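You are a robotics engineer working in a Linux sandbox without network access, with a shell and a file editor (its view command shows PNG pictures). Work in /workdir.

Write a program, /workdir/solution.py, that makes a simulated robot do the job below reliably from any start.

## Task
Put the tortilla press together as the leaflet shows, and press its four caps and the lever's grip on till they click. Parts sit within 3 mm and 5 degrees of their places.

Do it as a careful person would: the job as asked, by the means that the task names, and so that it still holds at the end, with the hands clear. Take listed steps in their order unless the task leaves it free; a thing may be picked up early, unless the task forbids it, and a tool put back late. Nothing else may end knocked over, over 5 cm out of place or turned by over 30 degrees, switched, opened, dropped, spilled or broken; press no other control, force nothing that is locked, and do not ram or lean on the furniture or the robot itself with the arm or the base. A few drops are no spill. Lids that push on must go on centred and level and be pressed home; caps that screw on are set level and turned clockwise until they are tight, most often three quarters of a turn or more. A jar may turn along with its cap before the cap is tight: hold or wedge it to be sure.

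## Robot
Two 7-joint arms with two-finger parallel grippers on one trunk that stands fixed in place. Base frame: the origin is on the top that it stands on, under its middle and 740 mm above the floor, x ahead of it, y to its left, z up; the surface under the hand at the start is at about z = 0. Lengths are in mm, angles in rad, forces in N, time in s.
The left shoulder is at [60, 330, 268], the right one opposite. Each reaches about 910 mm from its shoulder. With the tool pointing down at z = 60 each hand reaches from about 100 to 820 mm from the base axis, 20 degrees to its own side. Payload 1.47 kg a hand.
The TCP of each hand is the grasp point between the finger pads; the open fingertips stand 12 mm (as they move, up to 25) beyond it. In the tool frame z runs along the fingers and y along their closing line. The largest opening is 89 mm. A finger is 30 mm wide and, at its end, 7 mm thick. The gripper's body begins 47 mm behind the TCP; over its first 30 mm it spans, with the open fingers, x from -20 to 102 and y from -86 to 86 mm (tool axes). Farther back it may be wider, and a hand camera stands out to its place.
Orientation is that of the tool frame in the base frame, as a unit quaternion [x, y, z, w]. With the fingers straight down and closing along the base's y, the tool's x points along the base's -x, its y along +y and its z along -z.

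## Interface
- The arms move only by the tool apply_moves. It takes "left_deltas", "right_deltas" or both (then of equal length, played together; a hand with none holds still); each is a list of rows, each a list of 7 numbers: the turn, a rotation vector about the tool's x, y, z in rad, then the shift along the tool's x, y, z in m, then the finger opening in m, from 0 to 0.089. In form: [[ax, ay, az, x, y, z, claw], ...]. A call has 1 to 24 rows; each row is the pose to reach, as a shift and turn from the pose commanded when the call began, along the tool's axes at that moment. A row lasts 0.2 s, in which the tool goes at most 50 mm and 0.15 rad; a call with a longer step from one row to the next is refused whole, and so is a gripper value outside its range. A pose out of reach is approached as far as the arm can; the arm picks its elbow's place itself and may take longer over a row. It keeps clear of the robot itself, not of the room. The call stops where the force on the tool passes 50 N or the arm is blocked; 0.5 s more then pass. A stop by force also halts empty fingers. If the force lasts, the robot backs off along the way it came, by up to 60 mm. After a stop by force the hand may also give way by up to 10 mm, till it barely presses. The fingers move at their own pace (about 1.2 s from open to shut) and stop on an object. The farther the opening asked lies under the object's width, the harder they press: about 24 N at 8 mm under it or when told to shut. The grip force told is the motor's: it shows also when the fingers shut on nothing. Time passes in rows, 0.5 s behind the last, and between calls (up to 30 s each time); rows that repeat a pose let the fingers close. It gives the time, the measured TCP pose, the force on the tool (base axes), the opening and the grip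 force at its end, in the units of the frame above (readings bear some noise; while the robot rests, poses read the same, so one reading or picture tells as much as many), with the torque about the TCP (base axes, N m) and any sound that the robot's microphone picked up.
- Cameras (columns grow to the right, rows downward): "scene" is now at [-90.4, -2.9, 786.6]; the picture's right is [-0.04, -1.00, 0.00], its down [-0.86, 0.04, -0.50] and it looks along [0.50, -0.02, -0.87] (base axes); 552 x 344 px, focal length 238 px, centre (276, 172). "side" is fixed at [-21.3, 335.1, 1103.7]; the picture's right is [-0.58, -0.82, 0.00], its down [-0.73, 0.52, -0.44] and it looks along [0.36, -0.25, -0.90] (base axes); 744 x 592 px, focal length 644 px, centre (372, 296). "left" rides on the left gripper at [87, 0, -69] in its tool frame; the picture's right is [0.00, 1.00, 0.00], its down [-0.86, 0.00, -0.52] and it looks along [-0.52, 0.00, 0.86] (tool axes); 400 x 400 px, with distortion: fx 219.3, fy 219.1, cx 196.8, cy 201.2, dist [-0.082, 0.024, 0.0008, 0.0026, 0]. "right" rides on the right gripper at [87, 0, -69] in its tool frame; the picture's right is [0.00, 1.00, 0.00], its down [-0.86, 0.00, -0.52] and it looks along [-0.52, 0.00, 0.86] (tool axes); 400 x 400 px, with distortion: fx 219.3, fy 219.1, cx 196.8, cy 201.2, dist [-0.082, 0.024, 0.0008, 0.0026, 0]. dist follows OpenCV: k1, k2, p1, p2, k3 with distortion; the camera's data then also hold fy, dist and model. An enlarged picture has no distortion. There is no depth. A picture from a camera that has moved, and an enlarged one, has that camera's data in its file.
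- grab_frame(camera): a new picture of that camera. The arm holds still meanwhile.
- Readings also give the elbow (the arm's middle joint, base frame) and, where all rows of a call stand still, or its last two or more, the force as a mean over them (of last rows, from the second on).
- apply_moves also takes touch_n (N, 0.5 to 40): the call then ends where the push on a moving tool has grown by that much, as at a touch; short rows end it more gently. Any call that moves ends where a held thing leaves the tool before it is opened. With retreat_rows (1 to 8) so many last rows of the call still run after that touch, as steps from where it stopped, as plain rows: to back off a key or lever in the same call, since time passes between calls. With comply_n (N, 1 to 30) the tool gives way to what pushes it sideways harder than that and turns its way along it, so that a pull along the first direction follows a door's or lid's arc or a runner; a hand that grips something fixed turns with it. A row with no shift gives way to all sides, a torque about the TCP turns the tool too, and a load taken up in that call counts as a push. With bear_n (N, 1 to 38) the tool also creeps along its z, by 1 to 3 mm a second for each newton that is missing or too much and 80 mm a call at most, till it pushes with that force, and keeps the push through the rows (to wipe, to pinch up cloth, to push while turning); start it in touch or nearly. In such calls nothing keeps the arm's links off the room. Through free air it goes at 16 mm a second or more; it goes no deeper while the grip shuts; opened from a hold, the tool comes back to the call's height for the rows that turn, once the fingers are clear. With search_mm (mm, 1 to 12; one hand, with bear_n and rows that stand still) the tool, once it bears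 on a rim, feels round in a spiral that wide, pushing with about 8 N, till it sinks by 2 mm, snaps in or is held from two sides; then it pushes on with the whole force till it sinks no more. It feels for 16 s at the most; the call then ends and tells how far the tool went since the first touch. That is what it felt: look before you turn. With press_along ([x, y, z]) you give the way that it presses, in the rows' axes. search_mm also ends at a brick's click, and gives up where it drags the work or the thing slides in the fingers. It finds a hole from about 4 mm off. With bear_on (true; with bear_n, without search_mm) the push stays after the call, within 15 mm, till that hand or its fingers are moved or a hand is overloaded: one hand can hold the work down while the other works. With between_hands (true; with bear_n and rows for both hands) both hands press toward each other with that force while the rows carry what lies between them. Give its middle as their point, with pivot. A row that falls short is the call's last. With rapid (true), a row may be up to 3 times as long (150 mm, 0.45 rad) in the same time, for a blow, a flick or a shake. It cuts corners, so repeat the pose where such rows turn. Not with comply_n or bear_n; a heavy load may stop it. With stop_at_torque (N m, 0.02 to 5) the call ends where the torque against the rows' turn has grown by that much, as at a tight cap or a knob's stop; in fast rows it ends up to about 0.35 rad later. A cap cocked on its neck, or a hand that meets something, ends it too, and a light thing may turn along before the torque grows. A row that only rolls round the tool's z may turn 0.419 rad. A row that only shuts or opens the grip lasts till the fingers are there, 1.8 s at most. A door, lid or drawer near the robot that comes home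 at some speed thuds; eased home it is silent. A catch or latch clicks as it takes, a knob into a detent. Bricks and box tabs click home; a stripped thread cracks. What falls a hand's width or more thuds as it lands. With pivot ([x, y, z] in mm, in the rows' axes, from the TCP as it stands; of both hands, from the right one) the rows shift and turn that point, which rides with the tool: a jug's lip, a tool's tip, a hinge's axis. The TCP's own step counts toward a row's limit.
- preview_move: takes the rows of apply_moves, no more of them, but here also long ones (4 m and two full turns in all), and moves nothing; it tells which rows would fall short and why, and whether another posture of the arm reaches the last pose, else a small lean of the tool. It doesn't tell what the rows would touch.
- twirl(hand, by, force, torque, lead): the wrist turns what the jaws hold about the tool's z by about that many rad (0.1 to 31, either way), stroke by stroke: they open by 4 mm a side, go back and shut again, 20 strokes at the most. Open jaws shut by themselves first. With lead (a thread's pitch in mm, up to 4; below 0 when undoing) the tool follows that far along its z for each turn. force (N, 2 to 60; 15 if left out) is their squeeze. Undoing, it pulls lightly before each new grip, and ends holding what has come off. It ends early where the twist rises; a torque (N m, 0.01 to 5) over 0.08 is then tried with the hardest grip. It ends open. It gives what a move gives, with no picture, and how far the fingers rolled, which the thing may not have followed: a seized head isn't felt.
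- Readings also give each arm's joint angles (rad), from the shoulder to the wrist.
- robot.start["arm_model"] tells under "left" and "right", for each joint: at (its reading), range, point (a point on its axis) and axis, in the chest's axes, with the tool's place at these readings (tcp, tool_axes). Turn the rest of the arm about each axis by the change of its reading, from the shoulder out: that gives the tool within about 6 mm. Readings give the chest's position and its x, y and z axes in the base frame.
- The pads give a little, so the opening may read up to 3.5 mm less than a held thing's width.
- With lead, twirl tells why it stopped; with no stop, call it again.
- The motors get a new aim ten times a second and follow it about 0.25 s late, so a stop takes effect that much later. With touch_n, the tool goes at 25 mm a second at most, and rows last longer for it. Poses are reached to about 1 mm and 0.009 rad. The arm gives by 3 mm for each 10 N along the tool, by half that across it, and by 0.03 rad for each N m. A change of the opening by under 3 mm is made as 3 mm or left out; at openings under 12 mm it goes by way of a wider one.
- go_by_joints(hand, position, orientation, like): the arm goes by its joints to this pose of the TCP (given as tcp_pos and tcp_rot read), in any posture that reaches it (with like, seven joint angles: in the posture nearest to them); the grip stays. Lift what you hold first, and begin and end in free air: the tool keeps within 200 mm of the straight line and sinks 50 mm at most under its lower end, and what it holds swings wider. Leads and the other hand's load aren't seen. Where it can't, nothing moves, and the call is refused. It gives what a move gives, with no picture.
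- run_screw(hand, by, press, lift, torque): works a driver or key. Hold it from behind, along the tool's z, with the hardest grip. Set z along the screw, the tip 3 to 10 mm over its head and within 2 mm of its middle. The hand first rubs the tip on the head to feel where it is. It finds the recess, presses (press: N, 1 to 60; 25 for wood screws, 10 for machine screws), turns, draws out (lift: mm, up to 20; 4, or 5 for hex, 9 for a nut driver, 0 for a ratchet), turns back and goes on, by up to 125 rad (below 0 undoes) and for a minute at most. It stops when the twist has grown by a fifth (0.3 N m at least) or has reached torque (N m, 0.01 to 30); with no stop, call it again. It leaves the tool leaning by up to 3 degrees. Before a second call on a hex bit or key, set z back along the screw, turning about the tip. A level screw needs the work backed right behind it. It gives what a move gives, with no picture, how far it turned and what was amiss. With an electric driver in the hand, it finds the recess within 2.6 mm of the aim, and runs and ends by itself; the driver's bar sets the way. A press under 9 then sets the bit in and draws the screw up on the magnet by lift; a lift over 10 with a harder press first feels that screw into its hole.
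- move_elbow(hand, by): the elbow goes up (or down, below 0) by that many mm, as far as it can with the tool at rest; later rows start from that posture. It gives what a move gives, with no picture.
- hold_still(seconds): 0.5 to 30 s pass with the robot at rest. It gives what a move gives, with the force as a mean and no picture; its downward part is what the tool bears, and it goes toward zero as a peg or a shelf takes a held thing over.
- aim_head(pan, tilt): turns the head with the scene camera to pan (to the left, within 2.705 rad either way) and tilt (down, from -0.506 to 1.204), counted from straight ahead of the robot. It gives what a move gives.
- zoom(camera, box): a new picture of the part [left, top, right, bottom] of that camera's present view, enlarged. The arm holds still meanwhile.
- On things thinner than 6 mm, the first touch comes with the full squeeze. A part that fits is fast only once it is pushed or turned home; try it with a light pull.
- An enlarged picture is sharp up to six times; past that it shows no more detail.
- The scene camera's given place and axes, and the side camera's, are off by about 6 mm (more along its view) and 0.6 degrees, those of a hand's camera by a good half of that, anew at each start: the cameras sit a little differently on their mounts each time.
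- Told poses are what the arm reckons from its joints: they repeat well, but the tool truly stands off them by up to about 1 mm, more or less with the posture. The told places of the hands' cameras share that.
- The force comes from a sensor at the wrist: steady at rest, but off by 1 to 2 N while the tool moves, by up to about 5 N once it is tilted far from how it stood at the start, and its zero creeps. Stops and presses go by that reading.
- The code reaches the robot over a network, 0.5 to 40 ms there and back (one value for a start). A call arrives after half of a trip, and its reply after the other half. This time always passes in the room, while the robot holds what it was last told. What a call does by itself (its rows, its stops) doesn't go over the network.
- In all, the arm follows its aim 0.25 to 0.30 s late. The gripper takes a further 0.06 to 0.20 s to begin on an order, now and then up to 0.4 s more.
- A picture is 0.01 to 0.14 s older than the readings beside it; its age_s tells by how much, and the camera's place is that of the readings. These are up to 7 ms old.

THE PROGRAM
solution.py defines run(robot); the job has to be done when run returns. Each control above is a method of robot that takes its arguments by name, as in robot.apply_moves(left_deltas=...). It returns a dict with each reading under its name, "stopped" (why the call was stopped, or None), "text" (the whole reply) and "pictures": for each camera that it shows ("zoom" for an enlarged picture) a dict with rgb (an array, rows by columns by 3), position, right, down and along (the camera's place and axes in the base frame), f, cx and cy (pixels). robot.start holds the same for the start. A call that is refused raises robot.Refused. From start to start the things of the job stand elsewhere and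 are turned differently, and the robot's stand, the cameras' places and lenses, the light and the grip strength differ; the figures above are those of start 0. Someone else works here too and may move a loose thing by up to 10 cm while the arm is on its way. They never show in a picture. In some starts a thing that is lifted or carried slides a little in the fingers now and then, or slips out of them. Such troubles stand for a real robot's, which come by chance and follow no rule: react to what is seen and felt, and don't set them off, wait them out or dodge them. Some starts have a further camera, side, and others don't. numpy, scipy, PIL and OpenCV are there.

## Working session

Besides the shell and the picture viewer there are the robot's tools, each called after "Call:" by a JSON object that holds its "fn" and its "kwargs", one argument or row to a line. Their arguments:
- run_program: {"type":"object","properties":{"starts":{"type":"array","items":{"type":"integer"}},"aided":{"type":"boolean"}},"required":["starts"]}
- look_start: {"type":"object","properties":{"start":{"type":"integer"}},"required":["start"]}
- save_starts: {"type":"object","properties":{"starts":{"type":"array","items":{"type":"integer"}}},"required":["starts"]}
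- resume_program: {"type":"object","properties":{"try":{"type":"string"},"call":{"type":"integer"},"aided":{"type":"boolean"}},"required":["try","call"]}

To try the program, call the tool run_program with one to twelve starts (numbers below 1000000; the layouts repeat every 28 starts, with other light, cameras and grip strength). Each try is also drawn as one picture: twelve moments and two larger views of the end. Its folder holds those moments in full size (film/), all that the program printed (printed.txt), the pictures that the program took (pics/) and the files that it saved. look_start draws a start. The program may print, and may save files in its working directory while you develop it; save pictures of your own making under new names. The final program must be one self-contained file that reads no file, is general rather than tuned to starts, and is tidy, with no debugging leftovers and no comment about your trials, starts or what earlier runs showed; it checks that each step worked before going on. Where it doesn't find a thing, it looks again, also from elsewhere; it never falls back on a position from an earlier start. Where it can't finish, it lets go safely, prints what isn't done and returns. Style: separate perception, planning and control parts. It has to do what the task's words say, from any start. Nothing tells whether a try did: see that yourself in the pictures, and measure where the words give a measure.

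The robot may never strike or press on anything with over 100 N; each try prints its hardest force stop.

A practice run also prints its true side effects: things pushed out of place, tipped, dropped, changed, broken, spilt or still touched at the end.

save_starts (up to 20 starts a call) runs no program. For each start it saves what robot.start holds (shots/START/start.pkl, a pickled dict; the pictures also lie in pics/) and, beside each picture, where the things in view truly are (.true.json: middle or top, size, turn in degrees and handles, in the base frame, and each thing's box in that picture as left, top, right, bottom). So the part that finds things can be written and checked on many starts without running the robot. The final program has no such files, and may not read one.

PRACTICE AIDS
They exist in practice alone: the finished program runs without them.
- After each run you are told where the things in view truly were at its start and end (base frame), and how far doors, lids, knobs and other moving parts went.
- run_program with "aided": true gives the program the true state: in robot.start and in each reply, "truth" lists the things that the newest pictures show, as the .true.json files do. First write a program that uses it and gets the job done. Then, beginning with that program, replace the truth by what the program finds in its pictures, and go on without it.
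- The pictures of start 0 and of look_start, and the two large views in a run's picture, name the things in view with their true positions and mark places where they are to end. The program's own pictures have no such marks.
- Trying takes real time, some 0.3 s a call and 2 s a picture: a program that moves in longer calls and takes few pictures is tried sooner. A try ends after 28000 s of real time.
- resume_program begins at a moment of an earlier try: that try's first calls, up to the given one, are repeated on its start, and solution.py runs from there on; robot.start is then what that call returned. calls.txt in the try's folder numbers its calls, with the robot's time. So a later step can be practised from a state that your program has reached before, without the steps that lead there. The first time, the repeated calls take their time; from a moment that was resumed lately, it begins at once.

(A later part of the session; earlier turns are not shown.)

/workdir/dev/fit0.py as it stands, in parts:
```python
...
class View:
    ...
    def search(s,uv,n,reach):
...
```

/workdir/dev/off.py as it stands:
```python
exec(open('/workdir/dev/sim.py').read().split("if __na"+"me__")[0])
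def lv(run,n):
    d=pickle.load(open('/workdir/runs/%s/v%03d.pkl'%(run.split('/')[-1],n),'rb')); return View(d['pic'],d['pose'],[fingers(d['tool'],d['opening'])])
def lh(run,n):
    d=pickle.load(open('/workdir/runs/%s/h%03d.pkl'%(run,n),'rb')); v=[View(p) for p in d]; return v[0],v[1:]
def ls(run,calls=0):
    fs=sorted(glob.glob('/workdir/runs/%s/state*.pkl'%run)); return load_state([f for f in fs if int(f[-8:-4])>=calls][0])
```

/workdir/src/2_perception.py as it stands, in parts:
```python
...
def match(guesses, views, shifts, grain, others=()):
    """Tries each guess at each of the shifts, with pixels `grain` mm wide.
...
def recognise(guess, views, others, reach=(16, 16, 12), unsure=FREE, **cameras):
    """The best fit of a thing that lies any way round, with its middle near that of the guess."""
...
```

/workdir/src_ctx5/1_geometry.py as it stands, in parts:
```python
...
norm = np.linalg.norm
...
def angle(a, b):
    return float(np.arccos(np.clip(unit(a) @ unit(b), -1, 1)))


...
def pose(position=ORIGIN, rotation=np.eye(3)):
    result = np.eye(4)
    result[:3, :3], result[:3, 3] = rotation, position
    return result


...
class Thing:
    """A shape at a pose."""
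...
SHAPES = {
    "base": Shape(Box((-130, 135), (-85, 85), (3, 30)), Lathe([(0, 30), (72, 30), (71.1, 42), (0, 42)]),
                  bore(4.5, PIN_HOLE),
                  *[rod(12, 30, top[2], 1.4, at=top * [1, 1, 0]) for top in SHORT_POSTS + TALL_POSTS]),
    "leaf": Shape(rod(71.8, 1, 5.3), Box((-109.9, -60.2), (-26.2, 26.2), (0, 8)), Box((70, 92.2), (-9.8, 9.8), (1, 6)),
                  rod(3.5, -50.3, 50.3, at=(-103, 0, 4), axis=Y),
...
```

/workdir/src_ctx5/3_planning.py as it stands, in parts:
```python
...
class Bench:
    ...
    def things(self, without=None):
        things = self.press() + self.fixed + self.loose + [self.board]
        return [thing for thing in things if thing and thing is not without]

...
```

```bash
cd /workdir; grep -h " examine " runs/02[0-2]_*/log.txt | head -3; grep -h " examine " runs/02[0-2]_*/log.txt | python -c "
import sys,re,collections
d=collections.defaultdict(list)
for l in sys.stdin:
    m=re.search(r'(cap|pin|grip|block|leaf|lever).*?share ([\d.]+)',l)
    if m: d[m.group(1)].append(float(m.group(2)))
for k,v in d.items(): print(k,len(v),' '.join('%.2f'%x for x in sorted(v)[:22]),'... med',sorted(v)[len(v)//2])
"; cat dev/hooks.py | head -120
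```

```text
t94 c62 v14 examine [pin c[ 82.2 -82.7   8.8] yaw -71.0 tilt 90.3@20 sh 0.84 sc 126]
t103 c73 v16 examine [cap c[  90.  -104.7    7.8] yaw 0.0 tilt 0.4@-29 sh 0.97 sc 189]
t143 c86 v18 examine [pin c[ 82.6 -83.2   8.7] yaw -71.0 tilt 90.1@20 sh 0.81 sc 116]
# ---------------- development hooks ----------------
import pickle, time, traceback
np.set_printoptions(precision=1, suppress=True, linewidth=200)
DEV = dict(n=0, job=None)
def _fmt(w):
    if isinstance(w, Fit) and w.thing is None: return 'NOTHING'
    if isinstance(w, Fit): return '[%s sh %.2f sc %.0f]' % (tell(w.thing), w.share, w.score)
    if isinstance(w, Thing): return tell(w)
    if isinstance(w, Transfer): return 'cost %.1f %s pick %s lean %.0f place %s lean %.0f open %.0f' % (w.cost, w.side, w.pick[:3,3], np.degrees(angle(w.pick[:3,2],-Z)), w.place[:3,3], np.degrees(angle(w.place[:3,2],-Z)), w.opening)
    if isinstance(w, np.ndarray) and w.shape == (6,): return '%s%s' % (w[:3], np.degrees(w[3:]))
    if isinstance(w, float): return '%.2f' % w
    if isinstance(w, str) and 'as much as was asked' in w: return 'TOUCH'
    return str(w)[:110]
LOG = open('log.txt', 'w', buffering=1)
def note(*words):
    j = DEV['job']; line = 't%.0f c%d v%d ' % (j.link.readings['t'], DEV.get('calls', 0), DEV['n']) + ' '.join(_fmt(w) for w in words)
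    LOG.write(line + '\n')
    if VERBOSE or words[0] == 'SETBACK': print(line[:150])
    for w in words:
        if isinstance(w, Fit) and SAVE and w.thing:
            DEV['k'] = DEV.get('k', 0) + 1
            im = np.hstack([draw(v, [w.thing], scale=400 / v.rgb.shape[0]) for v in w.views[:4]])
            cv2.imwrite('fit%03d_v%d_%s.jpg' % (DEV['k'], DEV['n'], words[0].replace(' ', '_')), im)
_call = Link.__call__
def _logged(self, control, **a):
    r = _call(self, control, **a); DEV['calls'] = DEV.get('calls', 0) + 1
    extra = {k: v for k, v in r.items() if 'sound' in k or 'heard' in k}
    if r.get('stopped') and 'as much as was asked' not in r['stopped'] or extra: note('  !', control, r.get('stopped'), extra)
    if control == 'preview_move' and 'every row' not in r['text']: LOG.write(r['text'][:400] + '\n')
    if 'truth' in r and r['truth']: DEV['truth'] = r['truth']
    CALLS.write('%d %s %s\n' % (DEV['calls'], control, ' | '.join(r['text'].split('\n'))[:1500]))
    if control == 'zoom': DEV['pic'] = r['pictures']['zoom']
    return r
CALLS = open('replies.txt', 'w', buffering=1)
Link.__call__ = _logged
_look = Arm.look
def _saving(self, points):
    v = _look(self, points); DEV['n'] += 1
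    if SAVE: pickle.dump(dict(pic=DEV['pic'], pose=v.pose, tool=self.tool, opening=self.opening, side=self.side, truth=DEV.get('truth')), open('v%03d.pkl' % DEV['n'], 'wb'))
    return v
Arm.look = _saving
_hlook = Head.look
def _hsaving(self):
    w, t = _hlook(self); DEV['h'] = DEV.get('h', 0) + 1
    if SAVE: pickle.dump([dict(rgb=v.rgb.astype('u1'), position=v.eye, right=v.pose[:3,0], down=v.pose[:3,1], along=v.pose[:3,2], f=v.focal, cx=v.middle[0]+.5, cy=v.middle[1]+.5) for v in [w] + t], open('h%03d.pkl' % DEV['h'], 'wb'))
    return w, t
Head.look = _hsaving
_adv = Job.advance
def _saving_state(self, step):
    _dump(self); return _adv(self, step)
def _dump(j):
    T = lambda t: (t.kind, t.pose)
    b = j.bench
    if b.base: pickle.dump(dict(base=T(b.base), board=T(b.board), fixed=[T(t) for t in b.fixed], loose=[T(t) for t in b.loose], fitted={k: T(t) for k, t in b.fitted.items()}, mounts={s: a.mount for s, a in j.pilot.arms.items()}, head=j.scout.head.correction, held={s: a.held and T(a.held) for s, a in j.pilot.arms.items()}, aim={s: a.aim for s, a in j.pilot.arms.items()}, claw={s: a.claw for s, a in j.pilot.arms.items()}, readings={k: v for k, v in j.link.readings.items() if k not in ('pictures', 'truth')}, barred=j.hands.barred), open('state%04d.pkl' % DEV.get('calls', 0), 'wb'))
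Job.advance = _saving_state
_pn = Job.plan_next
def _pn2(self, step, part):
    _dump(self); t0 = time.process_time(); r = _pn(self, step, part)
    if time.process_time() - t0 > 10: note('slow plan', time.process_time() - t0)
    return r
Job.plan_next = _pn2
def run(robot):
    job = DEV['job'] = Job(robot)
    try: main(job)
    except Exception: print(traceback.format_exc()[-400:]); LOG.write(traceback.format_exc())
def main(job): job.do(); note('END', job.faults, 'cpu', time.process_time())
def restore(job, path):
    d=pickle.load(open(path,'rb')); b=job.bench; T=lambda x:x and Thing(*x)
    b.base,b.board,b.fixed,b.loose,b.fitted=T(d['base']),T(d['board']),list(map(T,d['fixed'])),list(map(T,d['loose'])),{k:T(v) for k,v in d['fitted'].items()}
    for s,a in job.pilot.arms.items(): a.mount,a.held,a.calibrated=d['mounts'][s],T(d['held'][s]),True; a.claw=d['claw'][s]
    job.scout.head.correction,job.scout.head.calibrated=d['head'],True; job.surveyed=True
    return d
```

```bash
cd /workdir && grep -h " examine " runs/02[0-2]_*/log.txt | python -c "
import sys,re,collections
d=collections.defaultdict(list)
for l in sys.stdin:
    m=re.search(r'(cap|pin|grip|block|leaf|lever).*? sh ([\d.]+)',l)
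    if m: d[m.group(1)].append(float(m.group(2)))
for k,v in d.items(): print(k,len(v),' '.join('%.2f'%x for x in sorted(v)[:22]),'... med',sorted(v)[len(v)//2])
"; grep " examine " runs/02[0-2]_*/log.txt | grep -E "\[(cap|pin|grip|block)" | awk '{for(i=1;i<=NF;i++) if($i=="sh" && $(i+1)<0.68) print}' | cut -c6-150
```

```text
pin 45 0.79 0.81 0.81 0.81 0.81 0.82 0.82 0.83 0.83 0.84 0.84 0.84 0.85 0.85 0.85 0.85 0.85 0.86 0.86 0.86 0.87 0.87 ... med 0.87
cap 136 0.33 0.35 0.36 0.37 0.38 0.40 0.43 0.53 0.66 0.66 0.69 0.69 0.69 0.70 0.70 0.78 0.80 0.80 0.81 0.82 0.82 0.82 ... med 0.95
leaf 34 0.11 0.11 0.11 0.11 0.12 0.12 0.12 0.12 0.12 0.13 0.13 0.13 0.13 0.13 0.14 0.14 0.14 0.15 0.15 0.16 0.53 0.56 ... med 0.15
block 16 0.54 0.73 0.73 0.75 0.75 0.80 0.81 0.81 0.83 0.84 0.84 0.85 0.86 0.87 0.88 0.89 ... med 0.83
lever 20 0.00 0.49 0.54 0.58 0.59 0.61 0.62 0.63 0.63 0.64 0.65 0.67 0.67 0.68 0.68 0.69 0.69 0.72 0.74 0.75 ... med 0.65
grip 294 0.16 0.18 0.18 0.18 0.20 0.22 0.22 0.23 0.23 0.24 0.24 0.24 0.24 0.25 0.25 0.25 0.25 0.25 0.25 0.25 0.25 0.25 ... med 0.4
021_start1/log.txt:t110 c74 v16 examine [cap c[175.   74.9   6. ] yaw 120.0 tilt 179.7@169 sh 0.66 sc 118]
021_start1/log.txt:t545 c398 v60 examine [cap c[175.1  76.7   5.7] yaw 120.0 tilt 179.8@105 sh 0.66 sc 120]
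022_start65/log.txt:t915 c651 v101 examine [cap c[ 355.6 -144.3   88.8] yaw -6.1 tilt 103.8@-97 sh 0.53 sc 22]
022_start65/log.txt:t924 c657 v103 examine ends [cap c[ 356.5 -137.1   92.5] yaw 0.2 tilt 1.2@-145 sh 0.36 sc -6]
022_start65/log.txt:t938 c672 v105 examine [grip c[ 221.6 -320.1   15.8] yaw 164.7 tilt 113.3@-1 sh 0.45 sc 12]
022_start65/log.txt:t944 c678 v107 examine ends [grip c[ 220.6 -321.3   12.7] yaw 167.5 tilt 119.4@0 sh 0.41 sc 2]
022_start65/log.txt:t954 c685 v109 examine [grip c[177.7 315.6  -0.2] yaw -3.6 tilt 56.1@-180 sh 0.29 sc -41]
022_start65/log.txt:t965 c692 v111 examine [grip c[ 103.  -295.5   22.1] yaw -4.8 tilt 31.3@11 sh 0.30 sc -29]
022_start65/log.txt:t976 c699 v113 examine [grip c[ 74.7 291.2   5.5] yaw 4.9 tilt 48.6@110 sh 0.27 sc -47]
022_start65/log.txt:t985 c705 v115 examine [grip c[338.5 600.5  13.5] yaw 1.6 tilt 40.3@-11 sh 0.25 sc -48]
022_start65/log.txt:t999 c715 v118 examine [grip c[  56.  -371.6    2.1] yaw -12.2 tilt 42.5@-129 sh 0.27 sc -44]
022_start65/log.txt:t1012 c725 v121 examine [grip c[ 59.1 389.8  27.2] yaw -0.2 tilt 30.0@89 sh 0.32 sc -24]
022_start65/log.txt:t1032 c739 v125 examine [grip c[ 54.7 288.3   0.5] yaw -7.9 tilt 42.3@-131 sh 0.28 sc -41]
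022_start65/log.txt:t1316 c937 v155 examine [grip c[ 217.  -319.5   20.3] yaw 179.0 tilt 92.9@178 sh 0.48 sc 21]
022_start65/log.txt:t1322 c943 v157 examine ends [grip c[ 217.3 -321.2   18.4] yaw 178.9 tilt 93.5@178 sh 0.43 sc 13]
022_start65/log.txt:t1335 c951 v159 examine [grip c[187.6 328.8  33.1] yaw 167.7 tilt 139.5@-8 sh 0.25 sc -51]
022_start65/log.txt:t1346 c958 v161 examine [grip c[  99.2 -303.9   10.3] yaw 18.5 tilt 73.7@113 sh 0.27 sc -38]
022_start65/log.txt:t1357 c965 v163 examine [grip c[106.5 296.6  24.1] yaw 5.3 tilt 33.5@-5 sh 0.29 sc -33]
022_start65/log.txt:t1366 c971 v165 examine [grip c[177.  418.2  -0.1] yaw -3.0 tilt 51.8@-180 sh 0.31 sc -31]
022_start65/log.txt:t1373 c977 v167 examine [grip c[314.4 606.8  -3.5] yaw -23.2 tilt 60.5@-148 sh 0.30 sc -38]
022_start65/log.txt:t1382 c983 v169 examine ends [grip c[313.1 605.2  -4.5] yaw -20.4 tilt 54.5@-152 sh 0.20 sc -134]
022_start65/log.txt:t1396 c993 v172 examine [grip c[  56.9 -269.1   31.5] yaw -2.0 tilt 29.1@82 sh 0.33 sc -21]
022_start65/log.txt:t1404 c999 v174 examine [grip c[  93.7 -354.     2.5] yaw 4.7 tilt 43.3@-73 sh 0.29 sc -37]
022_start65/log.txt:t1419 c1009 v177 examine [grip c[ 88.3 500.7   4.1] yaw 165.7 tilt 115.7@-0 sh 0.46 sc 24]
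022_start65/log.txt:t1428 c1015 v179 examine ends [grip c[ 87.3 498.7   1.8] yaw 165.8 tilt 115.8@-1 sh 0.40 sc 4]
022_start65/log.txt:t1435 c1021 v181 examine [grip c[ 89.9 389.   40.1] yaw -2.1 tilt 26.1@64 sh 0.32 sc -25]
022_start65/log.txt:t1459 c1035 v185 examine [grip c[ 86.6 254.9  -1. ] yaw -10.3 tilt 55.1@-0 sh 0.36 sc -15]
022_start65/log.txt:t1467 c1041 v187 examine ends [grip c[ 87.5 257.5  -5.9] yaw -5.7 tilt 38.5@-152 sh 0.36 sc -27]
022_start65/log.txt:t1502 c1063 v193 examine [grip c[106.  364.   23.7] yaw -5.0 tilt 31.9@13 sh 0.31 sc -28]
022_start65/log.txt:t1538 c1086 v197 examine [grip c[ 223.8 -323.3   19.1] yaw -2.0 tilt 60.4@90 sh 0.50 sc 26]
022_start65/log.txt:t1546 c1092 v199 examine ends [grip c[ 223.8 -322.2   18.6] yaw -1.9 tilt 56.1@90 sh 0.49 sc 49]
022_start65/log.txt:t1557 c1098 v201 examine [grip c[ 223.4 -320.4   23. ] yaw -0.3 tilt 95.4@90 sh 0.50 sc 31]
022_start65/log.txt:t1564 c1104 v203 examine ends [grip c[ 222.8 -317.4   15.1] yaw -2.5 tilt 44.1@89 sh 0.49 sc 37]
022_start65/log.txt:t1602 c1120 v205 examine [grip c[ 218.2 -318.3   10.6] yaw 1.6 tilt 94.3@92 sh 0.59 sc 25]
022_start65/log.txt:t1610 c1126 v207 examine ends [grip c[ 223.7 -320.7   17.9] yaw -0.3 tilt 49.9@89 sh 0.53 sc 62]
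022_start65/log.txt:t1621 c1132 v209 examine [grip c[ 222.5 -318.6   16.2] yaw -0.3 tilt 136.2@-91 sh 0.52 sc 33]
022_start65/log.txt:t1654 c1148 v211 examine [grip c[ 223.4 -321.7   19. ] yaw -139.8 tilt 113.5@-0 sh 0.47 sc 18]
022_start65/log.txt:t1660 c1154 v213 examine ends [grip c[ 226.2 -321.7   17.8] yaw -0.5 tilt 88.7@-1 sh 0.45 sc 21]
022_start65/log.txt:t1671 c1161 v215 examine [grip c[177.1 341.   -0.2] yaw -3.2 tilt 53.4@-180 sh 0.30 sc -38]
022_start65/log.txt:t1682 c1168 v217 examine [grip c[  99.3 -303.3   10.7] yaw 15.0 tilt 73.3@112 sh 0.27 sc -42]
022_start65/log.txt:t1693 c1175 v219 examine [grip c[103.9 310.4  10. ] yaw -11.3 tilt 72.6@-103 sh 0.25 sc -46]
022_start65/log.txt:t1703 c1181 v221 examine [grip c[177.2 437.4   0.2] yaw -3.1 tilt 52.4@-180 sh 0.31 sc -33]
022_start65/log.txt:t1709 c1187 v223 examine [grip c[335.6 609.7  13.7] yaw -99.9 tilt 106.2@-148 sh 0.32 sc -33]
022_start65/log.txt:t1719 c1193 v225 examine ends [grip c[337.2 616.8   3.5] yaw -1.6 tilt 24.2@-99 sh 0.18 sc -129]
022_start65/log.txt:t1732 c1203 v228 examine [grip c[ 110.8 -298.7   28.8] yaw -4.3 tilt 30.5@23 sh 0.33 sc -23]
022_start65/log.txt:t1739 c1209 v230 examine [grip c[ 110.8 -342.2   19.9] yaw 0.3 tilt 24.7@3 sh 0.25 sc -43]
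022_start65/log.txt:t1752 c1219 v233 examine [grip c[ 59.5 394.4  37.2] yaw -0.9 tilt 26.1@85 sh 0.33 sc -24]
022_start65/log.txt:t1773 c1233 v237 examine [grip c[ 95.7 300.3   5.8] yaw -2.0 tilt 48.3@-94 sh 0.28 sc -41]
022_start65/log.txt:t1818 c1272 v245 examine [grip c[ 226.4 -322.    25.4] yaw -140.2 tilt 113.9@-0 sh 0.44 sc 10]
022_start65/log.txt:t1825 c1278 v247 examine ends [grip c[ 223.9 -319.2   22.5] yaw -0.1 tilt 89.3@-90 sh 0.40 sc 0]
022_start65/log.txt:t1835 c1285 v249 examine [grip c[187.1 329.1  33.1] yaw 167.7 tilt 139.1@-8 sh 0.26 sc -48]
022_start65/log.txt:t1846 c1292 v251 examine [grip c[ 103.2 -295.6   22.5] yaw -4.9 tilt 31.7@10 sh 0.30 sc -32]
022_start65/log.txt:t1856 c1299 v253 examine [grip c[106.  297.1  23.4] yaw 5.2 tilt 33.2@-5 sh 0.28 sc -37]
022_start65/log.txt:t1866 c1305 v255 examine [grip c[184.3 491.8   6.5] yaw -0.2 tilt 90.6@-90 sh 0.31 sc -32]
022_start65/log.txt:t1873 c1311 v257 examine ends [grip c[179.2 498.8  -2.8] yaw -179.3 tilt 94.4@1 sh 0.26 sc -90]
022_start65/log.txt:t1882 c1317 v259 examine [grip c[292.7 604.2  -6.7] yaw 17.2 tilt 61.9@-4 sh 0.24 sc -51]
022_start65/log.txt:t1897 c1327 v262 examine [grip c[  45.5 -279.7   19.8] yaw 2.3 tilt 24.3@120 sh 0.27 sc -42]
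022_start65/log.txt:t1905 c1333 v264 examine [grip c[  93.5 -354.1    1.9] yaw 4.4 tilt 42.8@-71 sh 0.29 sc -39]
022_start65/log.txt:t1920 c1343 v267 examine [grip c[ 86.6 500.9   3.7] yaw 165.7 tilt 115.6@-0 sh 0.51 sc 45]
022_start65/log.txt:t1929 c1349 v269 examine ends [grip c[ 83.8 496.6  -0.6] yaw -0.0 tilt 86.1@-90 sh 0.45 sc 32]
022_start65/log.txt:t1936 c1355 v271 examine [grip c[ 71.  376.4  16.6] yaw 9.0 tilt 71.9@-3 sh 0.26 sc -47]
022_start65/log.txt:t1960 c1369 v275 examine [grip c[ 56.1 287.2   3. ] yaw -10.8 tilt 45.5@-135 sh 0.27 sc -44]
022_start65/log.txt:t1995 c1391 v281 examine [grip c[105.9 363.8  23.4] yaw -5.0 tilt 31.9@14 sh 0.31 sc -29]
022_start65/log.txt:t2030 c1414 v285 examine [grip c[ 224.1 -320.6   19.8] yaw -165.5 tilt 110.1@-0 sh 0.50 sc 31]
022_start65/log.txt:t2037 c1420 v287 examine ends [grip c[ 221.6 -321.6   13.2] yaw 162.6 tilt 109.9@-0 sh 0.47 sc 23]
022_start65/log.txt:t2044 c1426 v289 examine [grip c[ 206.4 -312.7   12.8] yaw 168.2 tilt 123.5@-1 sh 0.66 sc 53]
022_start65/log.txt:t2054 c1434 v291 examine ends [grip c[ 204.1 -320.3    5.8] yaw -2.1 tilt 43.4@180 sh 0.46 sc 16]
022_start65/log.txt:t2082 c1450 v293 examine [grip c[ 217.2 -321.    18.1] yaw 179.7 tilt 92.6@180 sh 0.51 sc 26]
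022_start65/log.txt:t2089 c1456 v295 examine ends [grip c[ 217.2 -321.4   17.6] yaw -98.4 tilt 91.7@179 sh 0.52 sc 56]
022_start65/log.txt:t2096 c1462 v297 examine [grip c[ 219.4 -320.7   18.8] yaw -89.2 tilt 90.1@180 sh 0.54 sc 36]
022_start65/log.txt:t2105 c1470 v299 examine ends [grip c[ 217.5 -321.2   18.1] yaw -64.0 tilt 92.2@-180 sh 0.50 sc 43]
022_start65/log.txt:t2129 c1486 v301 examine [grip c[ 216.3 -322.2   34.3] yaw 166.8 tilt 61.3@180 sh 0.52 sc 39]
022_start65/log.txt:t2136 c1492 v303 examine ends [grip c[ 213.4 -321.9   28.9] yaw 166.9 tilt 118.5@-0 sh 0.39 sc -4]
022_start65/log.txt:t2148 c1499 v305 examine [grip c[187.4 329.1  33. ] yaw 167.7 tilt 139.6@-7 sh 0.27 sc -44]
022_start65/log.txt:t2158 c1506 v307 examine [grip c[ 103.5 -295.4   23.1] yaw -5.0 tilt 32.0@10 sh 0.30 sc -32]
022_start65/log.txt:t2169 c1513 v309 examine [grip c[106.2 297.1  23.4] yaw 5.2 tilt 32.9@-7 sh 0.28 sc -37]
022_start65/log.txt:t2178 c1519 v311 examine [grip c[177.  420.9   0.5] yaw -3.0 tilt 51.9@-180 sh 0.31 sc -32]
022_start65/log.txt:t2185 c1525 v313 examine [grip c[334.4 607.4  17.5] yaw 0.0 tilt 31.3@-2 sh 0.26 sc -44]
022_start65/log.txt:t2200 c1536 v316 examine [grip c[ 110.4 -342.7   20.1] yaw -0.1 tilt 24.8@-3 sh 0.25 sc -49]
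022_start65/log.txt:t2213 c1546 v319 examine [grip c[ 60.5 389.6  27.7] yaw -2.0 tilt 29.4@81 sh 0.35 sc -17]
022_start65/log.txt:t2221 c1552 v321 examine [grip c[102.8 329.    2.7] yaw 5.9 tilt 45.5@-41 sh 0.25 sc -49]
022_start65/log.txt:t2240 c1566 v325 examine [grip c[ 56.3 287.6   1.9] yaw -7.5 tilt 42.7@-129 sh 0.28 sc -40]
022_start65/log.txt:t2286 c1605 v333 examine [grip c[ 226.4 -321.9   25.6] yaw -141.1 tilt 114.9@-0 sh 0.48 sc 24]
022_start65/log.txt:t2293 c1611 v335 examine ends [grip c[ 224.3 -321.7   23.4] yaw 0.0 tilt 3.7@-80 sh 0.41 sc 4]
022_start65/log.txt:t2304 c1618 v337 examine [grip c[176.9 313.5  -2.1] yaw -3.6 tilt 56.1@-180 sh 0.30 sc -39]
022_start65/log.txt:t2316 c1625 v339 examine [grip c[ 103.2 -295.4   22.5] yaw -5.0 tilt 31.9@8 sh 0.31 sc -27]
022_start65/log.txt:t2326 c1632 v341 examine [grip c[105.5 312.4  10.4] yaw -16.9 tilt 64.5@53 sh 0.25 sc -50]
022_start65/log.txt:t2334 c1638 v343 examine [grip c[338.7 603.9  36.8] yaw -0.4 tilt 43.4@-100 sh 0.29 sc -28]
022_start65/log.txt:t2350 c1648 v346 examine [grip c[ 100.  -351.4   12. ] yaw -18.0 tilt 68.2@61 sh 0.23 sc -56]
022_start65/log.txt:t2366 c1658 v349 examine [grip c[ 88.6 501.1   4.7] yaw 165.7 tilt 115.7@-0 sh 0.51 sc 45]
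022_start65/log.txt:t2375 c1664 v351 examine ends [grip c[ 84.  496.6  -0.1] yaw -0.1 tilt 86.3@-90 sh 0.46 sc 41]
022_start65/log.txt:t2385 c1675 v353 examine [grip c[ 83.6 499.9  -4.3] yaw -14.1 tilt 50.0@32 sh 0.33 sc -21]
022_start65/log.txt:t2399 c1691 v355 examine [grip c[ 225.9 -321.8   19.6] yaw -3.7 tilt 56.6@180 sh 0.43 sc 9]
022_start65/log.txt:t2406 c1697 v357 examine ends [grip c[ 225.8 -322.    24.2] yaw -0.2 tilt 88.6@-0 sh 0.43 sc 16]
022_start65/log.txt:t2418 c1704 v359 examine [grip c[104.5 299.4  18.7] yaw 5.1 tilt 32.3@-12 sh 0.30 sc -32]
022_start65/log.txt:t2427 c1710 v361 examine [grip c[216.7 410.5  -3.2] yaw 9.6 tilt 44.0@-46 sh 0.25 sc -33]
022_start65/log.txt:t2441 c1720 v364 examine [grip c[ 111.2 -294.9   33.8] yaw -4.4 tilt 30.1@15 sh 0.32 sc -27]
022_start65/log.txt:t2450 c1726 v366 examine [grip c[  61.7 -389.5   29.4] yaw 2.2 tilt 29.4@-81 sh 0.33 sc -23]
022_start65/log.txt:t2465 c1737 v369 examine [grip c[ 59.2 390.2  27.8] yaw -0.6 tilt 30.3@88 sh 0.32 sc -24]
022_start65/log.txt:t2473 c1743 v371 examine [grip c[125.3 330.8  37.6] yaw -0.4 tilt 28.5@-18 sh 0.31 sc -30]
022_start65/log.txt:t2497 c1757 v375 examine [grip c[ 62.  268.4  31.1] yaw -3.6 tilt 30.5@-104 sh 0.31 sc -27]
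022_start65/log.txt:t2550 c1783 v380 examine [grip c[ 217.6 -321.3   17.8] yaw 179.7 tilt 93.0@179 sh 0.51 sc 25]
022_start65/log.txt:t2558 c1789 v382 examine ends [grip c[ 217.6 -321.4   17.7] yaw 179.5 tilt 93.7@179 sh 0.51 sc 50]
022_start65/log.txt:t2564 c1795 v384 examine [grip c[ 217.8 -321.4   17.9] yaw 179.2 tilt 93.2@-178 sh 0.57 sc 40]
022_start65/log.txt:t2574 c1803 v386 examine ends [grip c[ 217.4 -321.2   18.3] yaw 180.0 tilt 91.6@180 sh 0.50 sc 44]
022_start65/log.txt:t2599 c1819 v388 examine [grip c[ 223.4 -321.4   18.4] yaw -2.2 tilt 52.1@90 sh 0.50 sc 25]
022_start65/log.txt:t2610 c1825 v390 examine [grip c[ 222.8 -318.9   16.3] yaw -0.2 tilt 44.1@89 sh 0.53 sc 29]
022_start65/log.txt:t2647 c1841 v392 examine [grip c[ 226.4 -321.8   25.4] yaw -140.3 tilt 114.2@0 sh 0.48 sc 22]
022_start65/log.txt:t2654 c1847 v394 examine ends [grip c[ 224.1 -321.7   23.2] yaw 0.0 tilt 3.7@-75 sh 0.42 sc 8]
022_start65/log.txt:t2665 c1854 v396 examine [grip c[187.5 329.   32.7] yaw 167.7 tilt 139.7@-8 sh 0.25 sc -50]
022_start65/log.txt:t2676 c1861 v398 examine [grip c[ 105.2 -296.    25. ] yaw -4.6 tilt 30.6@15 sh 0.32 sc -24]
022_start65/log.txt:t2687 c1868 v400 examine [grip c[ 73.3 283.4  23. ] yaw 4.6 tilt 122.4@-74 sh 0.28 sc -43]
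022_start65/log.txt:t2696 c1874 v402 examine [grip c[177.  445.1  -0.3] yaw 9.1 tilt 52.1@-180 sh 0.30 sc -39]
022_start65/log.txt:t2704 c1880 v404 examine [grip c[335.9 609.5  13.9] yaw -100.2 tilt 106.3@-148 sh 0.33 sc -31]
022_start65/log.txt:t2714 c1886 v406 examine ends [grip c[337.6 616.    4.2] yaw -0.9 tilt 26.0@-95 sh 0.18 sc -129]
022_start65/log.txt:t2729 c1896 v409 examine [grip c[  58.8 -270.2   28.9] yaw -2.8 tilt 30.9@79 sh 0.31 sc -30]
022_start65/log.txt:t2737 c1902 v411 examine [grip c[ 114.3 -357.    31. ] yaw 2.9 tilt 29.7@-38 sh 0.32 sc -26]
022_start65/log.txt:t2752 c1912 v414 examine [grip c[ 88.1 500.7   3.5] yaw 165.6 tilt 115.4@-0 sh 0.50 sc 41]
022_start65/log.txt:t2761 c1918 v416 examine ends [grip c[ 86.8 500.6   3.9] yaw 165.8 tilt 115.8@-0 sh 0.40 sc -1]
022_start65/log.txt:t2769 c1924 v418 examine [grip c[ 56.  372.5   1.5] yaw 6.8 tilt 40.8@122 sh 0.30 sc -34]
022_start65/log.txt:t2829 c1971 v428 examine [grip c[ 220.9 -321.3   13.7] yaw 165.1 tilt 114.1@-1 sh 0.56 sc 30]
022_start65/log.txt:t2835 c1977 v430 examine ends [grip c[ 218.1 -321.2   12.9] yaw -2.4 tilt 132.3@-0 sh 0.50 sc 41]
022_start65/log.txt:t2842 c1983 v432 examine [grip c[ 220.3 -321.    13. ] yaw 166.7 tilt 61.8@180 sh 0.55 sc 24]
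022_start65/log.txt:t2851 c1991 v434 examine ends [grip c[ 220.2 -320.9   12.5] yaw 167.5 tilt 120.7@1 sh 0.48 sc 27]
022_start68/log.txt:t1340 c903 v133 examine [grip c[440.3 245.1  29.9] yaw 0.1 tilt 122.3@90 sh 0.22 sc -53]
022_start68/log.txt:t1348 c909 v135 examine [grip c[175.4 338.2  13.7] yaw 9.2 tilt 72.3@180 sh 0.41 sc 4]
022_start68/log.txt:t1355 c915 v137 examine ends [grip c[174.8 339.6  11.9] yaw 9.2 tilt 72.4@180 sh 0.28 sc -81]
022_start68/log.txt:t1367 c923 v139 examine [grip c[ 176.6 -346.8   -2.8] yaw -3.8 tilt 57.0@180 sh 0.30 sc -40]
022_start68/log.txt:t1377 c930 v141 examine [grip c[178.2 525.1  -1.8] yaw -4.0 tilt 58.2@-180 sh 0.29 sc -40]
022_start68/log.txt:t1397 c943 v144 examine [grip c[  65.7 -284.3   13. ] yaw 6.6 tilt 67.1@-4 sh 0.31 sc -29]
022_start68/log.txt:t1403 c949 v146 examine ends [grip c[  66.1 -284.6   13.8] yaw 20.8 tilt 69.4@-5 sh 0.29 sc -71]
022_start68/log.txt:t1412 c955 v148 examine [grip c[100.1 310.1   2.4] yaw -4.4 tilt 37.8@7 sh 0.29 sc -36]
022_start68/log.txt:t1426 c964 v150 examine [grip c[ 188.4 -530.2   28.7] yaw -163.7 tilt 72.6@180 sh 0.43 sc 9]
022_start68/log.txt:t1431 c970 v152 examine ends [grip c[ 186.8 -534.1   23.9] yaw -163.6 tilt 72.8@180 sh 0.39 sc -9]
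022_start68/log.txt:t1445 c978 v154 examine [grip c[179.6 404.8  -6.3] yaw 9.8 tilt 73.4@180 sh 0.31 sc -33]
022_start68/log.txt:t1454 c984 v156 examine ends [grip c[182.2 410.9   1. ] yaw -0.2 tilt 90.1@90 sh 0.25 sc -105]
022_start68/log.txt:t1462 c990 v158 examine [grip c[211.2 422.8  16.3] yaw 8.3 tilt 51.7@108 sh 0.31 sc -26]
022_start68/log.txt:t1479 c1000 v161 examine [grip c[  68.3 -376.4   14.6] yaw -8.1 tilt 71.0@3 sh 0.31 sc -29]
022_start68/log.txt:t1490 c1006 v163 examine ends [grip c[  67.5 -376.3   13.1] yaw -6.7 tilt 68.0@4 sh 0.33 sc -46]
022_start68/log.txt:t1497 c1012 v165 examine [grip c[ 100.9 -307.9   12.1] yaw 14.4 tilt 62.3@-59 sh 0.26 sc -46]
022_start68/log.txt:t1514 c1024 v168 examine [grip c[ 61.9 389.7  27.1] yaw -1.1 tilt 29.1@85 sh 0.32 sc -26]
022_start68/log.txt:t1581 c1069 v180 examine [cap c[404.2 -16.7 123.6] yaw 2.4 tilt 106.9@-87 sh 0.38 sc -7]
022_start68/log.txt:t1592 c1075 v182 examine ends [cap c[404.   -8.3 121.1] yaw -1.1 tilt 16.6@-72 sh 0.33 sc -41]
022_start68/log.txt:t1606 c1090 v184 examine [grip c[175.2 329.7  14. ] yaw 9.5 tilt 72.8@-180 sh 0.41 sc 2]
022_start68/log.txt:t1613 c1096 v186 examine ends [grip c[174.2 328.6  11. ] yaw 9.6 tilt 72.9@-180 sh 0.26 sc -96]
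022_start68/log.txt:t1623 c1103 v188 examine [grip c[ 176.8 -349.5   -2.6] yaw -3.9 tilt 57.9@180 sh 0.30 sc -35]
022_start68/log.txt:t1629 c1109 v190 examine ends [grip c[ 176.9 -350.2   -2.2] yaw -3.9 tilt 57.9@180 sh 0.30 sc -77]
022_start68/log.txt:t1639 c1116 v192 examine [grip c[181.6 534.2  10.3] yaw 123.9 tilt 87.0@0 sh 0.23 sc -61]
022_start68/log.txt:t1650 c1123 v194 examine [grip c[ 101.8 -307.7    7.9] yaw 27.0 tilt 81.1@-54 sh 0.26 sc -49]
022_start68/log.txt:t1660 c1130 v196 examine [grip c[100.5 303.6   8.4] yaw -14.8 tilt 68.2@-112 sh 0.27 sc -45]
022_start68/log.txt:t1669 c1136 v198 examine [grip c[178.7 432.9   2.6] yaw -3.3 tilt 53.6@180 sh 0.30 sc -37]
022_start68/log.txt:t1677 c1142 v200 examine ends [grip c[177.9 433.   -0.8] yaw -3.3 tilt 53.8@180 sh 0.22 sc -126]
022_start68/log.txt:t1693 c1154 v203 examine [grip c[  66.9 -376.    13.7] yaw 5.1 tilt 66.8@1 sh 0.42 sc 5]
022_start68/log.txt:t1700 c1162 v205 examine ends [grip c[  66.8 -376.2   13.8] yaw -27.7 tilt 66.7@1 sh 0.42 sc 11]
022_start68/log.txt:t1715 c1172 v208 examine [grip c[126.8 334.6  42. ] yaw -0.2 tilt 25.9@-5 sh 0.30 sc -27]
022_start68/log.txt:t1729 c1182 v211 examine [grip c[ 105.  -344.2    7.8] yaw -4.5 tilt 43.1@25 sh 0.32 sc -26]
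022_start68/log.txt:t1742 c1192 v214 examine [grip c[ 57.6 270.2  27.3] yaw -0.5 tilt 29.3@-92 sh 0.32 sc -24]
022_start68/log.txt:t1752 c1200 v216 examine [grip c[112.3 352.4  22.1] yaw -2.4 tilt 32.1@47 sh 0.30 sc -32]
022_start68/log.txt:t1788 c1222 v222 examine [grip c[ 96.9 295.2  19.9] yaw 1.7 tilt 52.1@12 sh 0.28 sc -40]
022_start68/log.txt:t1820 c1237 v226 examine [cap c[349.8  -8.  100.6] yaw -3.2 tilt 65.7@86 sh 0.40 sc 1]
022_start68/log.txt:t1830 c1243 v228 examine ends [cap c[350.1  -7.1 100. ] yaw 4.2 tilt 72.7@-82 sh 0.37 sc -13]
022_start68/log.txt:t1845 c1258 v230 examine [grip c[174.6 324.8  12.1] yaw 8.9 tilt 71.8@-180 sh 0.40 sc 1]
022_start68/log.txt:t1851 c1264 v232 examine ends [grip c[174.5 324.3  12. ] yaw 9.0 tilt 72.0@-180 sh 0.28 sc -88]
022_start68/log.txt:t1861 c1271 v234 examine [grip c[ 151.7 -319.4   35.1] yaw -0.4 tilt 12.1@40 sh 0.16 sc -54]
022_start68/log.txt:t1872 c1278 v236 examine [grip c[177.4 531.8  -3.5] yaw -4.0 tilt 58.7@-180 sh 0.27 sc -50]
022_start68/log.txt:t1891 c1290 v239 examine [grip c[  65.3 -284.3   13.2] yaw 7.3 tilt 68.4@-5 sh 0.30 sc -31]
022_start68/log.txt:t1896 c1296 v241 examine ends [grip c[  58.1 -283.6    4.2] yaw 12.9 tilt 75.9@-4 sh 0.31 sc -61]
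022_start68/log.txt:t1909 c1304 v243 examine [grip c[ 73.7 282.9  14.3] yaw 4.6 tilt 121.5@-74 sh 0.27 sc -47]
022_start68/log.txt:t1916 c1310 v245 examine [grip c[180.8 409.8   4.1] yaw -4.5 tilt 62.7@177 sh 0.28 sc -45]
022_start68/log.txt:t1934 c1320 v248 examine [grip c[  68.9 -376.4   15.2] yaw -6.8 tilt 68.7@3 sh 0.31 sc -28]
022_start68/log.txt:t1944 c1326 v250 examine ends [grip c[  68.9 -376.6   14.7] yaw -24.4 tilt 65.4@4 sh 0.33 sc -46]
022_start68/log.txt:t1951 c1332 v252 examine [grip c[ 101.6 -306.9    8.2] yaw 22.1 tilt 73.1@-51 sh 0.27 sc -43]
022_start68/log.txt:t1963 c1342 v255 examine [grip c[ 56.2 382.4  15. ] yaw -0.2 tilt 30.7@89 sh 0.31 sc -27]
022_start68/log.txt:t1972 c1348 v257 examine [grip c[112.1 300.4  26.8] yaw 3.9 tilt 29.9@-27 sh 0.31 sc -27]
022_start68/log.txt:t2027 c1387 v267 examine [cap c[400.5  -8.4 102.7] yaw 2.9 tilt 92.9@-86 sh 0.43 sc 9]
022_start68/log.txt:t2037 c1393 v269 examine ends [cap c[400.8  -5.2 100. ] yaw -4.1 tilt 83.8@86 sh 0.35 sc -30]
022_start68/log.txt:t2050 c1408 v271 examine [grip c[173.3 328.2   7.4] yaw 9.0 tilt 72.0@-180 sh 0.40 sc 1]
022_start68/log.txt:t2056 c1414 v273 examine ends [grip c[173.1 328.4   6.6] yaw 9.1 tilt 72.2@180 sh 0.27 sc -86]
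022_start68/log.txt:t2066 c1421 v275 examine [grip c[ 175.7 -349.7   -5.1] yaw -4.0 tilt 58.3@180 sh 0.30 sc -36]
022_start68/log.txt:t2079 c1432 v278 examine [grip c[  65.4 -284.5   12.9] yaw 7.3 tilt 68.6@-5 sh 0.31 sc -30]
022_start68/log.txt:t2085 c1438 v280 examine ends [grip c[  65.3 -284.6   12.9] yaw 7.4 tilt 68.6@-5 sh 0.30 sc -61]
022_start68/log.txt:t2095 c1444 v282 examine [grip c[191.5 527.9  30.8] yaw 9.0 tilt 72.1@-180 sh 0.42 sc 5]
022_start68/log.txt:t2103 c1450 v284 examine ends [grip c[193.  521.4  30.8] yaw 0.3 tilt 89.7@90 sh 0.24 sc -77]
022_start68/log.txt:t2113 c1456 v286 examine [grip c[ 97.3 290.3  21.7] yaw 1.2 tilt 23.4@-66 sh 0.26 sc -45]
022_start68/log.txt:t2119 c1462 v288 examine [grip c[183.4 472.9  10.7] yaw -163.4 tilt 106.9@-0 sh 0.24 sc -56]
022_start68/log.txt:t2138 c1472 v291 examine [grip c[  66.9 -375.9   13.6] yaw 1.3 tilt 70.2@2 sh 0.32 sc -25]
022_start68/log.txt:t2148 c1478 v293 examine ends [grip c[  66.2 -376.3   11.8] yaw 1.8 tilt 65.1@5 sh 0.33 sc -44]
022_start68/log.txt:t2162 c1488 v296 examine [grip c[124.5 334.7  36.8] yaw -0.3 tilt 26.3@-3 sh 0.28 sc -32]
022_start68/log.txt:t2176 c1498 v299 examine [grip c[ 105.2 -344.2    7.9] yaw -4.6 tilt 44.2@27 sh 0.31 sc -28]
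022_start68/log.txt:t2190 c1508 v302 examine [grip c[ 86.8 255.2  -2.1] yaw 3.5 tilt 55.2@-0 sh 0.32 sc -30]
022_start68/log.txt:t2197 c1514 v304 examine ends [grip c[ 87.9 255.9  -3.6] yaw 3.5 tilt 55.3@-0 sh 0.33 sc -54]
022_start68/log.txt:t2204 c1520 v306 examine [grip c[113.  358.5  27.4] yaw -3.9 tilt 29.8@26 sh 0.32 sc -25]
022_start68/log.txt:t2241 c1542 v312 examine [grip c[ 78.4 291.5   5.8] yaw 8.2 tilt 49.2@116 sh 0.27 sc -45]
022_start68/log.txt:t2912 c2034 v382 examine [grip c[210.  370.6   6.8] yaw 0.4 tilt 47.2@91 sh 0.56 sc 27]
022_start68/log.txt:t2928 c2046 v386 examine ends [grip c[208.4 367.9   3.9] yaw -0.2 tilt 90.1@-90 sh 0.53 sc 44]
022_start68/log.txt:t2953 c2062 v388 examine [grip c[ 176.6 -347.    -2.9] yaw -3.9 tilt 57.8@180 sh 0.29 sc -42]
022_start68/log.txt:t2959 c2068 v390 examine [grip c[ 103.  -308.9    9.2] yaw 19.5 tilt 72.0@-53 sh 0.26 sc -45]
022_start68/log.txt:t2969 c2075 v392 examine [grip c[202.6 538.6  33.9] yaw 0.1 tilt 32.2@-14 sh 0.18 sc -59]
022_start68/log.txt:t2978 c2081 v394 examine [grip c[ 59.5 269.1  28.8] yaw 1.7 tilt 29.9@-83 sh 0.33 sc -23]
022_start68/log.txt:t2997 c2091 v397 examine [grip c[  68.6 -376.3   14.4] yaw -6.2 tilt 67.8@4 sh 0.30 sc -32]
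022_start68/log.txt:t3012 c2102 v400 examine [grip c[ 65.8 385.9  21.1] yaw 4.8 tilt 33.6@107 sh 0.30 sc -31]
022_start68/log.txt:t3020 c2108 v402 examine [grip c[111.9 300.2  26.6] yaw 3.9 tilt 29.9@-27 sh 0.32 sc -27]
022_start68/log.txt:t3036 c2119 v405 examine [grip c[  63.9 -284.    13.2] yaw 5.2 tilt 63.7@-2 sh 0.30 sc -31]
022_start68/log.txt:t3042 c2125 v407 examine ends [grip c[  59.2 -283.9    5.1] yaw -11.3 tilt 75.3@-2 sh 0.31 sc -60]
022_start68/log.txt:t3090 c2167 v416 examine [grip c[176.4 330.9  17. ] yaw 9.3 tilt 72.4@-180 sh 0.41 sc 4]
022_start68/log.txt:t3097 c2173 v418 examine ends [grip c[176.9 332.2  18.5] yaw 9.3 tilt 72.4@-180 sh 0.26 sc -104]
022_start68/log.txt:t3108 c2180 v420 examine [grip c[ 177.1 -314.5   -2.9] yaw -4.0 tilt 58.2@180 sh 0.28 sc -44]
022_start68/log.txt:t3114 c2186 v422 examine [grip c[ 102.3 -307.2    9.6] yaw 19.4 tilt 69.2@-50 sh 0.27 sc -43]
022_start68/log.txt:t3124 c2193 v424 examine [grip c[180.2 539.8   8.8] yaw -99.8 tilt 92.7@180 sh 0.26 sc -56]
022_start68/log.txt:t3132 c2199 v426 examine [grip c[ 74.3 278.2  20.4] yaw 3.0 tilt 23.6@-54 sh 0.24 sc -50]
022_start68/log.txt:t3142 c2205 v428 examine [grip c[184.4 457.4  14. ] yaw -0.0 tilt 98.1@-0 sh 0.25 sc -54]
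022_start68/log.txt:t3155 c2215 v431 examine [grip c[ 104.1 -344.     6.5] yaw -4.8 tilt 43.2@23 sh 0.33 sc -23]
022_start68/log.txt:t3169 c2225 v434 examine [grip c[113.6 358.4  27.5] yaw -3.2 tilt 31.4@39 sh 0.30 sc -30]
022_start68/log.txt:t3182 c2235 v437 examine [grip c[ 105.2 -344.5    8.4] yaw -4.5 tilt 44.3@28 sh 0.30 sc -30]
022_start68/log.txt:t3230 c2257 v443 examine [grip c[  66.5 -376.    12.3] yaw 6.2 tilt 68.1@3 sh 0.34 sc -20]
022_start68/log.txt:t3242 c2263 v445 examine ends [grip c[  67.  -376.1   12.9] yaw 6.2 tilt 68.3@3 sh 0.33 sc -44]
022_start70/log.txt:t95 c62 v14 examine [grip c[ 378.7 -247.4   16.4] yaw -1.0 tilt 90.3@-91 sh 0.66 sc 92]
022_start70/log.txt:t498 c350 v57 examine [grip c[ 378.8 -247.3   16.2] yaw -1.0 tilt 90.0@-91 sh 0.66 sc 92]
022_start70/log.txt:t717 c503 v79 examine [grip c[ 378.7 -247.6   16.7] yaw -1.0 tilt 90.2@-91 sh 0.66 sc 94]
022_start75/log.txt:t96 c62 v14 examine [grip c[ 489.8 -340.3   16.3] yaw 4.6 tilt 89.2@-85 sh 0.59 sc 68]
022_start75/log.txt:t106 c68 v16 examine ends [grip c[ 489.8 -340.4   16.2] yaw 4.1 tilt 89.6@-86 sh 0.62 sc 157]
022_start75/log.txt:t756 c557 v82 examine [grip c[ 490.  -340.6   16.5] yaw 4.5 tilt 90.2@-86 sh 0.59 sc 66]
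022_start75/log.txt:t765 c563 v84 examine ends [grip c[ 489.8 -340.6   16.3] yaw 4.1 tilt 90.2@-86 sh 0.61 sc 152]
022_start75/log.txt:t1092 c811 v121 examine [grip c[ 489.9 -340.4   16.3] yaw 4.3 tilt 89.7@-86 sh 0.60 sc 70]
022_start75/log.txt:t1101 c817 v123 examine ends [grip c[ 489.9 -340.5   16.3] yaw 4.0 tilt 89.8@-86 sh 0.62 sc 158]
022_start75/log.txt:t1237 c924 v138 examine [grip c[ 490.  -340.6   16.8] yaw 4.2 tilt 90.3@-86 sh 0.60 sc 70]
022_start75/log.txt:t1246 c930 v140 examine ends [grip c[ 489.8 -340.6   16.4] yaw 4.1 tilt 90.1@-86 sh 0.62 sc 159]
022_start75/log.txt:t1291 c968 v145 examine [grip c[ 489.8 -340.5   16.1] yaw 4.5 tilt 89.3@-85 sh 0.63 sc 82]
022_start75/log.txt:t1300 c974 v147 examine ends [grip c[ 489.8 -340.6   16.3] yaw 4.1 tilt 89.7@-86 sh 0.61 sc 150]
022_start75/log.txt:t1344 c1011 v152 examine [grip c[ 490.  -340.6   16.6] yaw 4.3 tilt 89.8@-86 sh 0.61 sc 74]
022_start75/log.txt:t1353 c1017 v154 examine ends [grip c[ 489.8 -340.4   16.2] yaw 4.0 tilt 89.8@-86 sh 0.62 sc 161]
022_start75/log.txt:t1498 c1134 v170 examine [grip c[ 490.  -340.6   16.6] yaw 4.4 tilt 89.6@-86 sh 0.63 sc 80]
022_start75/log.txt:t1507 c1140 v172 examine ends [grip c[ 489.9 -340.5   16.3] yaw 3.9 tilt 89.5@-86 sh 0.63 sc 162]
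022_start75/log.txt:t1552 c1177 v177 examine [grip c[ 490.  -340.3   16.5] yaw 4.3 tilt 89.9@-86 sh 0.66 sc 93]
022_start75/log.txt:t1561 c1183 v179 examine ends [grip c[ 489.9 -340.4   16.4] yaw 4.0 tilt 90.2@-86 sh 0.66 sc 190]
022_start75/log.txt:t2233 c1708 v254 examine [grip c[ 489.8 -340.5   16.2] yaw 4.1 tilt 90.0@-86 sh 0.63 sc 81]
022_start75/log.txt:t2243 c1714 v256 examine ends [grip c[ 489.8 -340.4   16.1] yaw 3.9 tilt 90.1@-86 sh 0.64 sc 174]
022_start78/log.txt:t509 c359 v56 examine [block c[381.1  27.8  73.1] yaw 177.3 tilt 1.0@28 sh 0.54 sc 85]
```

```bash
cd /workdir && export OMP_NUM_THREADS=1 OPENBLAS_NUM_THREADS=1 && cat > dev/d2.py <<'EOF'
exec(open("/workdir/dev/off.py").read())
import re
for run in sorted(glob.glob('/workdir/runs/02[0-2]_*')):
    run=run.split('/')[-1]; seen=set()
    for l in open('/workdir/runs/%s/log.txt'%run):
        m=re.match(r't\d+ c(\d+) v(\d+) examine \[(grip|block) c\[(.*?)\].* sh ([\d.]+) sc (-?\d+)',l)
        if m and float(m.group(5))>0.5:
            c=np.array(m.group(4).split(),float); key=tuple((c/30).round())
            if key in seen: continue
            seen.add(key); v=int(m.group(2)); kind=m.group(3)
            try: job=ls(run,int(m.group(1))-12)
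            except Exception: continue
            others=[t for t in job.bench.things() if norm(t.centre-c)>20 or t.kind!=kind]
            f=recognise(Thing(kind,pose(c-SHAPES[kind].centre)),[lv(run,v-1),lv(run,v)],others,(10,10,8))
            print(run[4:],kind,c,'old',m.group(5),m.group(6),'new %.2f %.0f tilt %.0f'%(f.share,f.score,np.degrees(angle(f.thing.axis,Z))),flush=True)
EOF
timeout 550 python dev/d2.py 2>&1 | tail -50
```

```text
start0 block [ 310.4 -345.4   10.2] old 0.89 338 new 0.89 338 tilt 1
start0 block [409.4 -40.2  74.2] old 0.73 203 new 0.73 203 tilt 2
start0 grip [ 385.3 -386.    17.7] old 0.74 115 new 0.86 151 tilt 0
start0 grip [289.7 -50.4 115.2] old 0.88 152 new 0.98 188 tilt 0
start1 block [ 332.7 -257.1   10.6] old 0.84 299 new 0.84 299 tilt 0
start1 block [373.6  83.5  74.3] old 0.81 288 new 0.81 288 tilt 1
start65 grip [ 543.1 -120.2   15.7] old 0.84 155 new 0.93 181 tilt 90
start65 block [ 442.9 -361.5   18.9] old 0.88 327 new 0.88 327 tilt 12
start65 block [365.5 -51.4  74.1] old 0.84 268 new 0.78 204 tilt 2
start65 grip [ 363.3 -301.4   27.5] old 0.87 169 new 0.93 184 tilt 90
start65 grip [368.1  67.6 114.7] old 0.92 164 new 0.96 184 tilt 0
start65 grip [383.9  82.6  32.7] old 0.70 67 new 0.75 96 tilt 66
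start65 grip [ 218.2 -318.3   10.6] old 0.59 25 new 0.58 60 tilt 109
start65 grip [ 222.5 -318.6   16.2] old 0.52 33 new 0.47 34 tilt 84
start65 grip [ 86.6 500.9   3.7] old 0.51 45 new 0.54 58 tilt 116
start65 grip [ 206.4 -312.7   12.8] old 0.66 53 new 0.80 67 tilt 123
start68 grip [ 402.6 -247.7   15.5] old 0.84 156 new 0.91 174 tilt 91
start68 block [ 323.1 -241.6   10.6] old 0.87 341 new 0.87 341 tilt 1
start68 block [372.5  83.4  73.8] old 0.73 192 new 0.73 193 tilt 1
start68 grip [ 410.1 -248.4   17.7] old 0.77 122 new 0.95 180 tilt 0
start68 grip [376.  202.2 115. ] old 0.84 140 new 0.94 177 tilt 0
start68 grip [210.  370.6   6.8] old 0.56 27 new 0.58 46 tilt 88
start68 grip [370.  221.6 117.3] old 0.83 142 new 0.96 185 tilt 1
start70 grip [ 378.7 -247.4   16.4] old 0.66 92 new 0.73 113 tilt 90
start70 block [ 475. -270.   11.] old 0.85 309 new 0.85 309 tilt 1
start70 block [426.3  46.7  73. ] old 0.86 279 new 0.86 279 tilt 3
start70 grip [ 372.4 -167.8   29.9] old 0.89 160 new 0.96 182 tilt 0
start70 grip [231.2 171.9  28.6] old 0.89 155 new 0.96 183 tilt 0
start70 grip [544.1  20.2 115.6] old 0.88 151 new 0.92 170 tilt 0
start73 grip [ 293.  -250.2   17.7] old 0.76 122 new 0.87 153 tilt 0
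start75 grip [ 489.8 -340.3   16.3] old 0.59 68 new 0.66 90 tilt 90
start75 block [ 410.2 -371.9   11.4] old 0.80 277 new 0.80 277 tilt 0
start75 block [ 392.  -360.3   11.2] old 0.81 283 new 0.81 283 tilt 0
start75 block [372.6 -16.3  74.4] old 0.75 249 new 0.75 249 tilt 0
start78 grip [ 375.3 -229.    18.1] old 0.81 135 new 0.88 156 tilt 0
start78 block [ 286.7 -242.5   13. ] old 0.83 316 new 0.83 316 tilt 1
start78 block [381.1  25.3  73.1] old 0.75 192 new 0.75 192 tilt 5
start78 grip [ 374.5 -228.7   17.6] old 0.81 130 new 0.91 166 tilt 0
start78 grip [262.2  31.4 116.8] old 0.87 150 new 0.98 188 tilt 1
```

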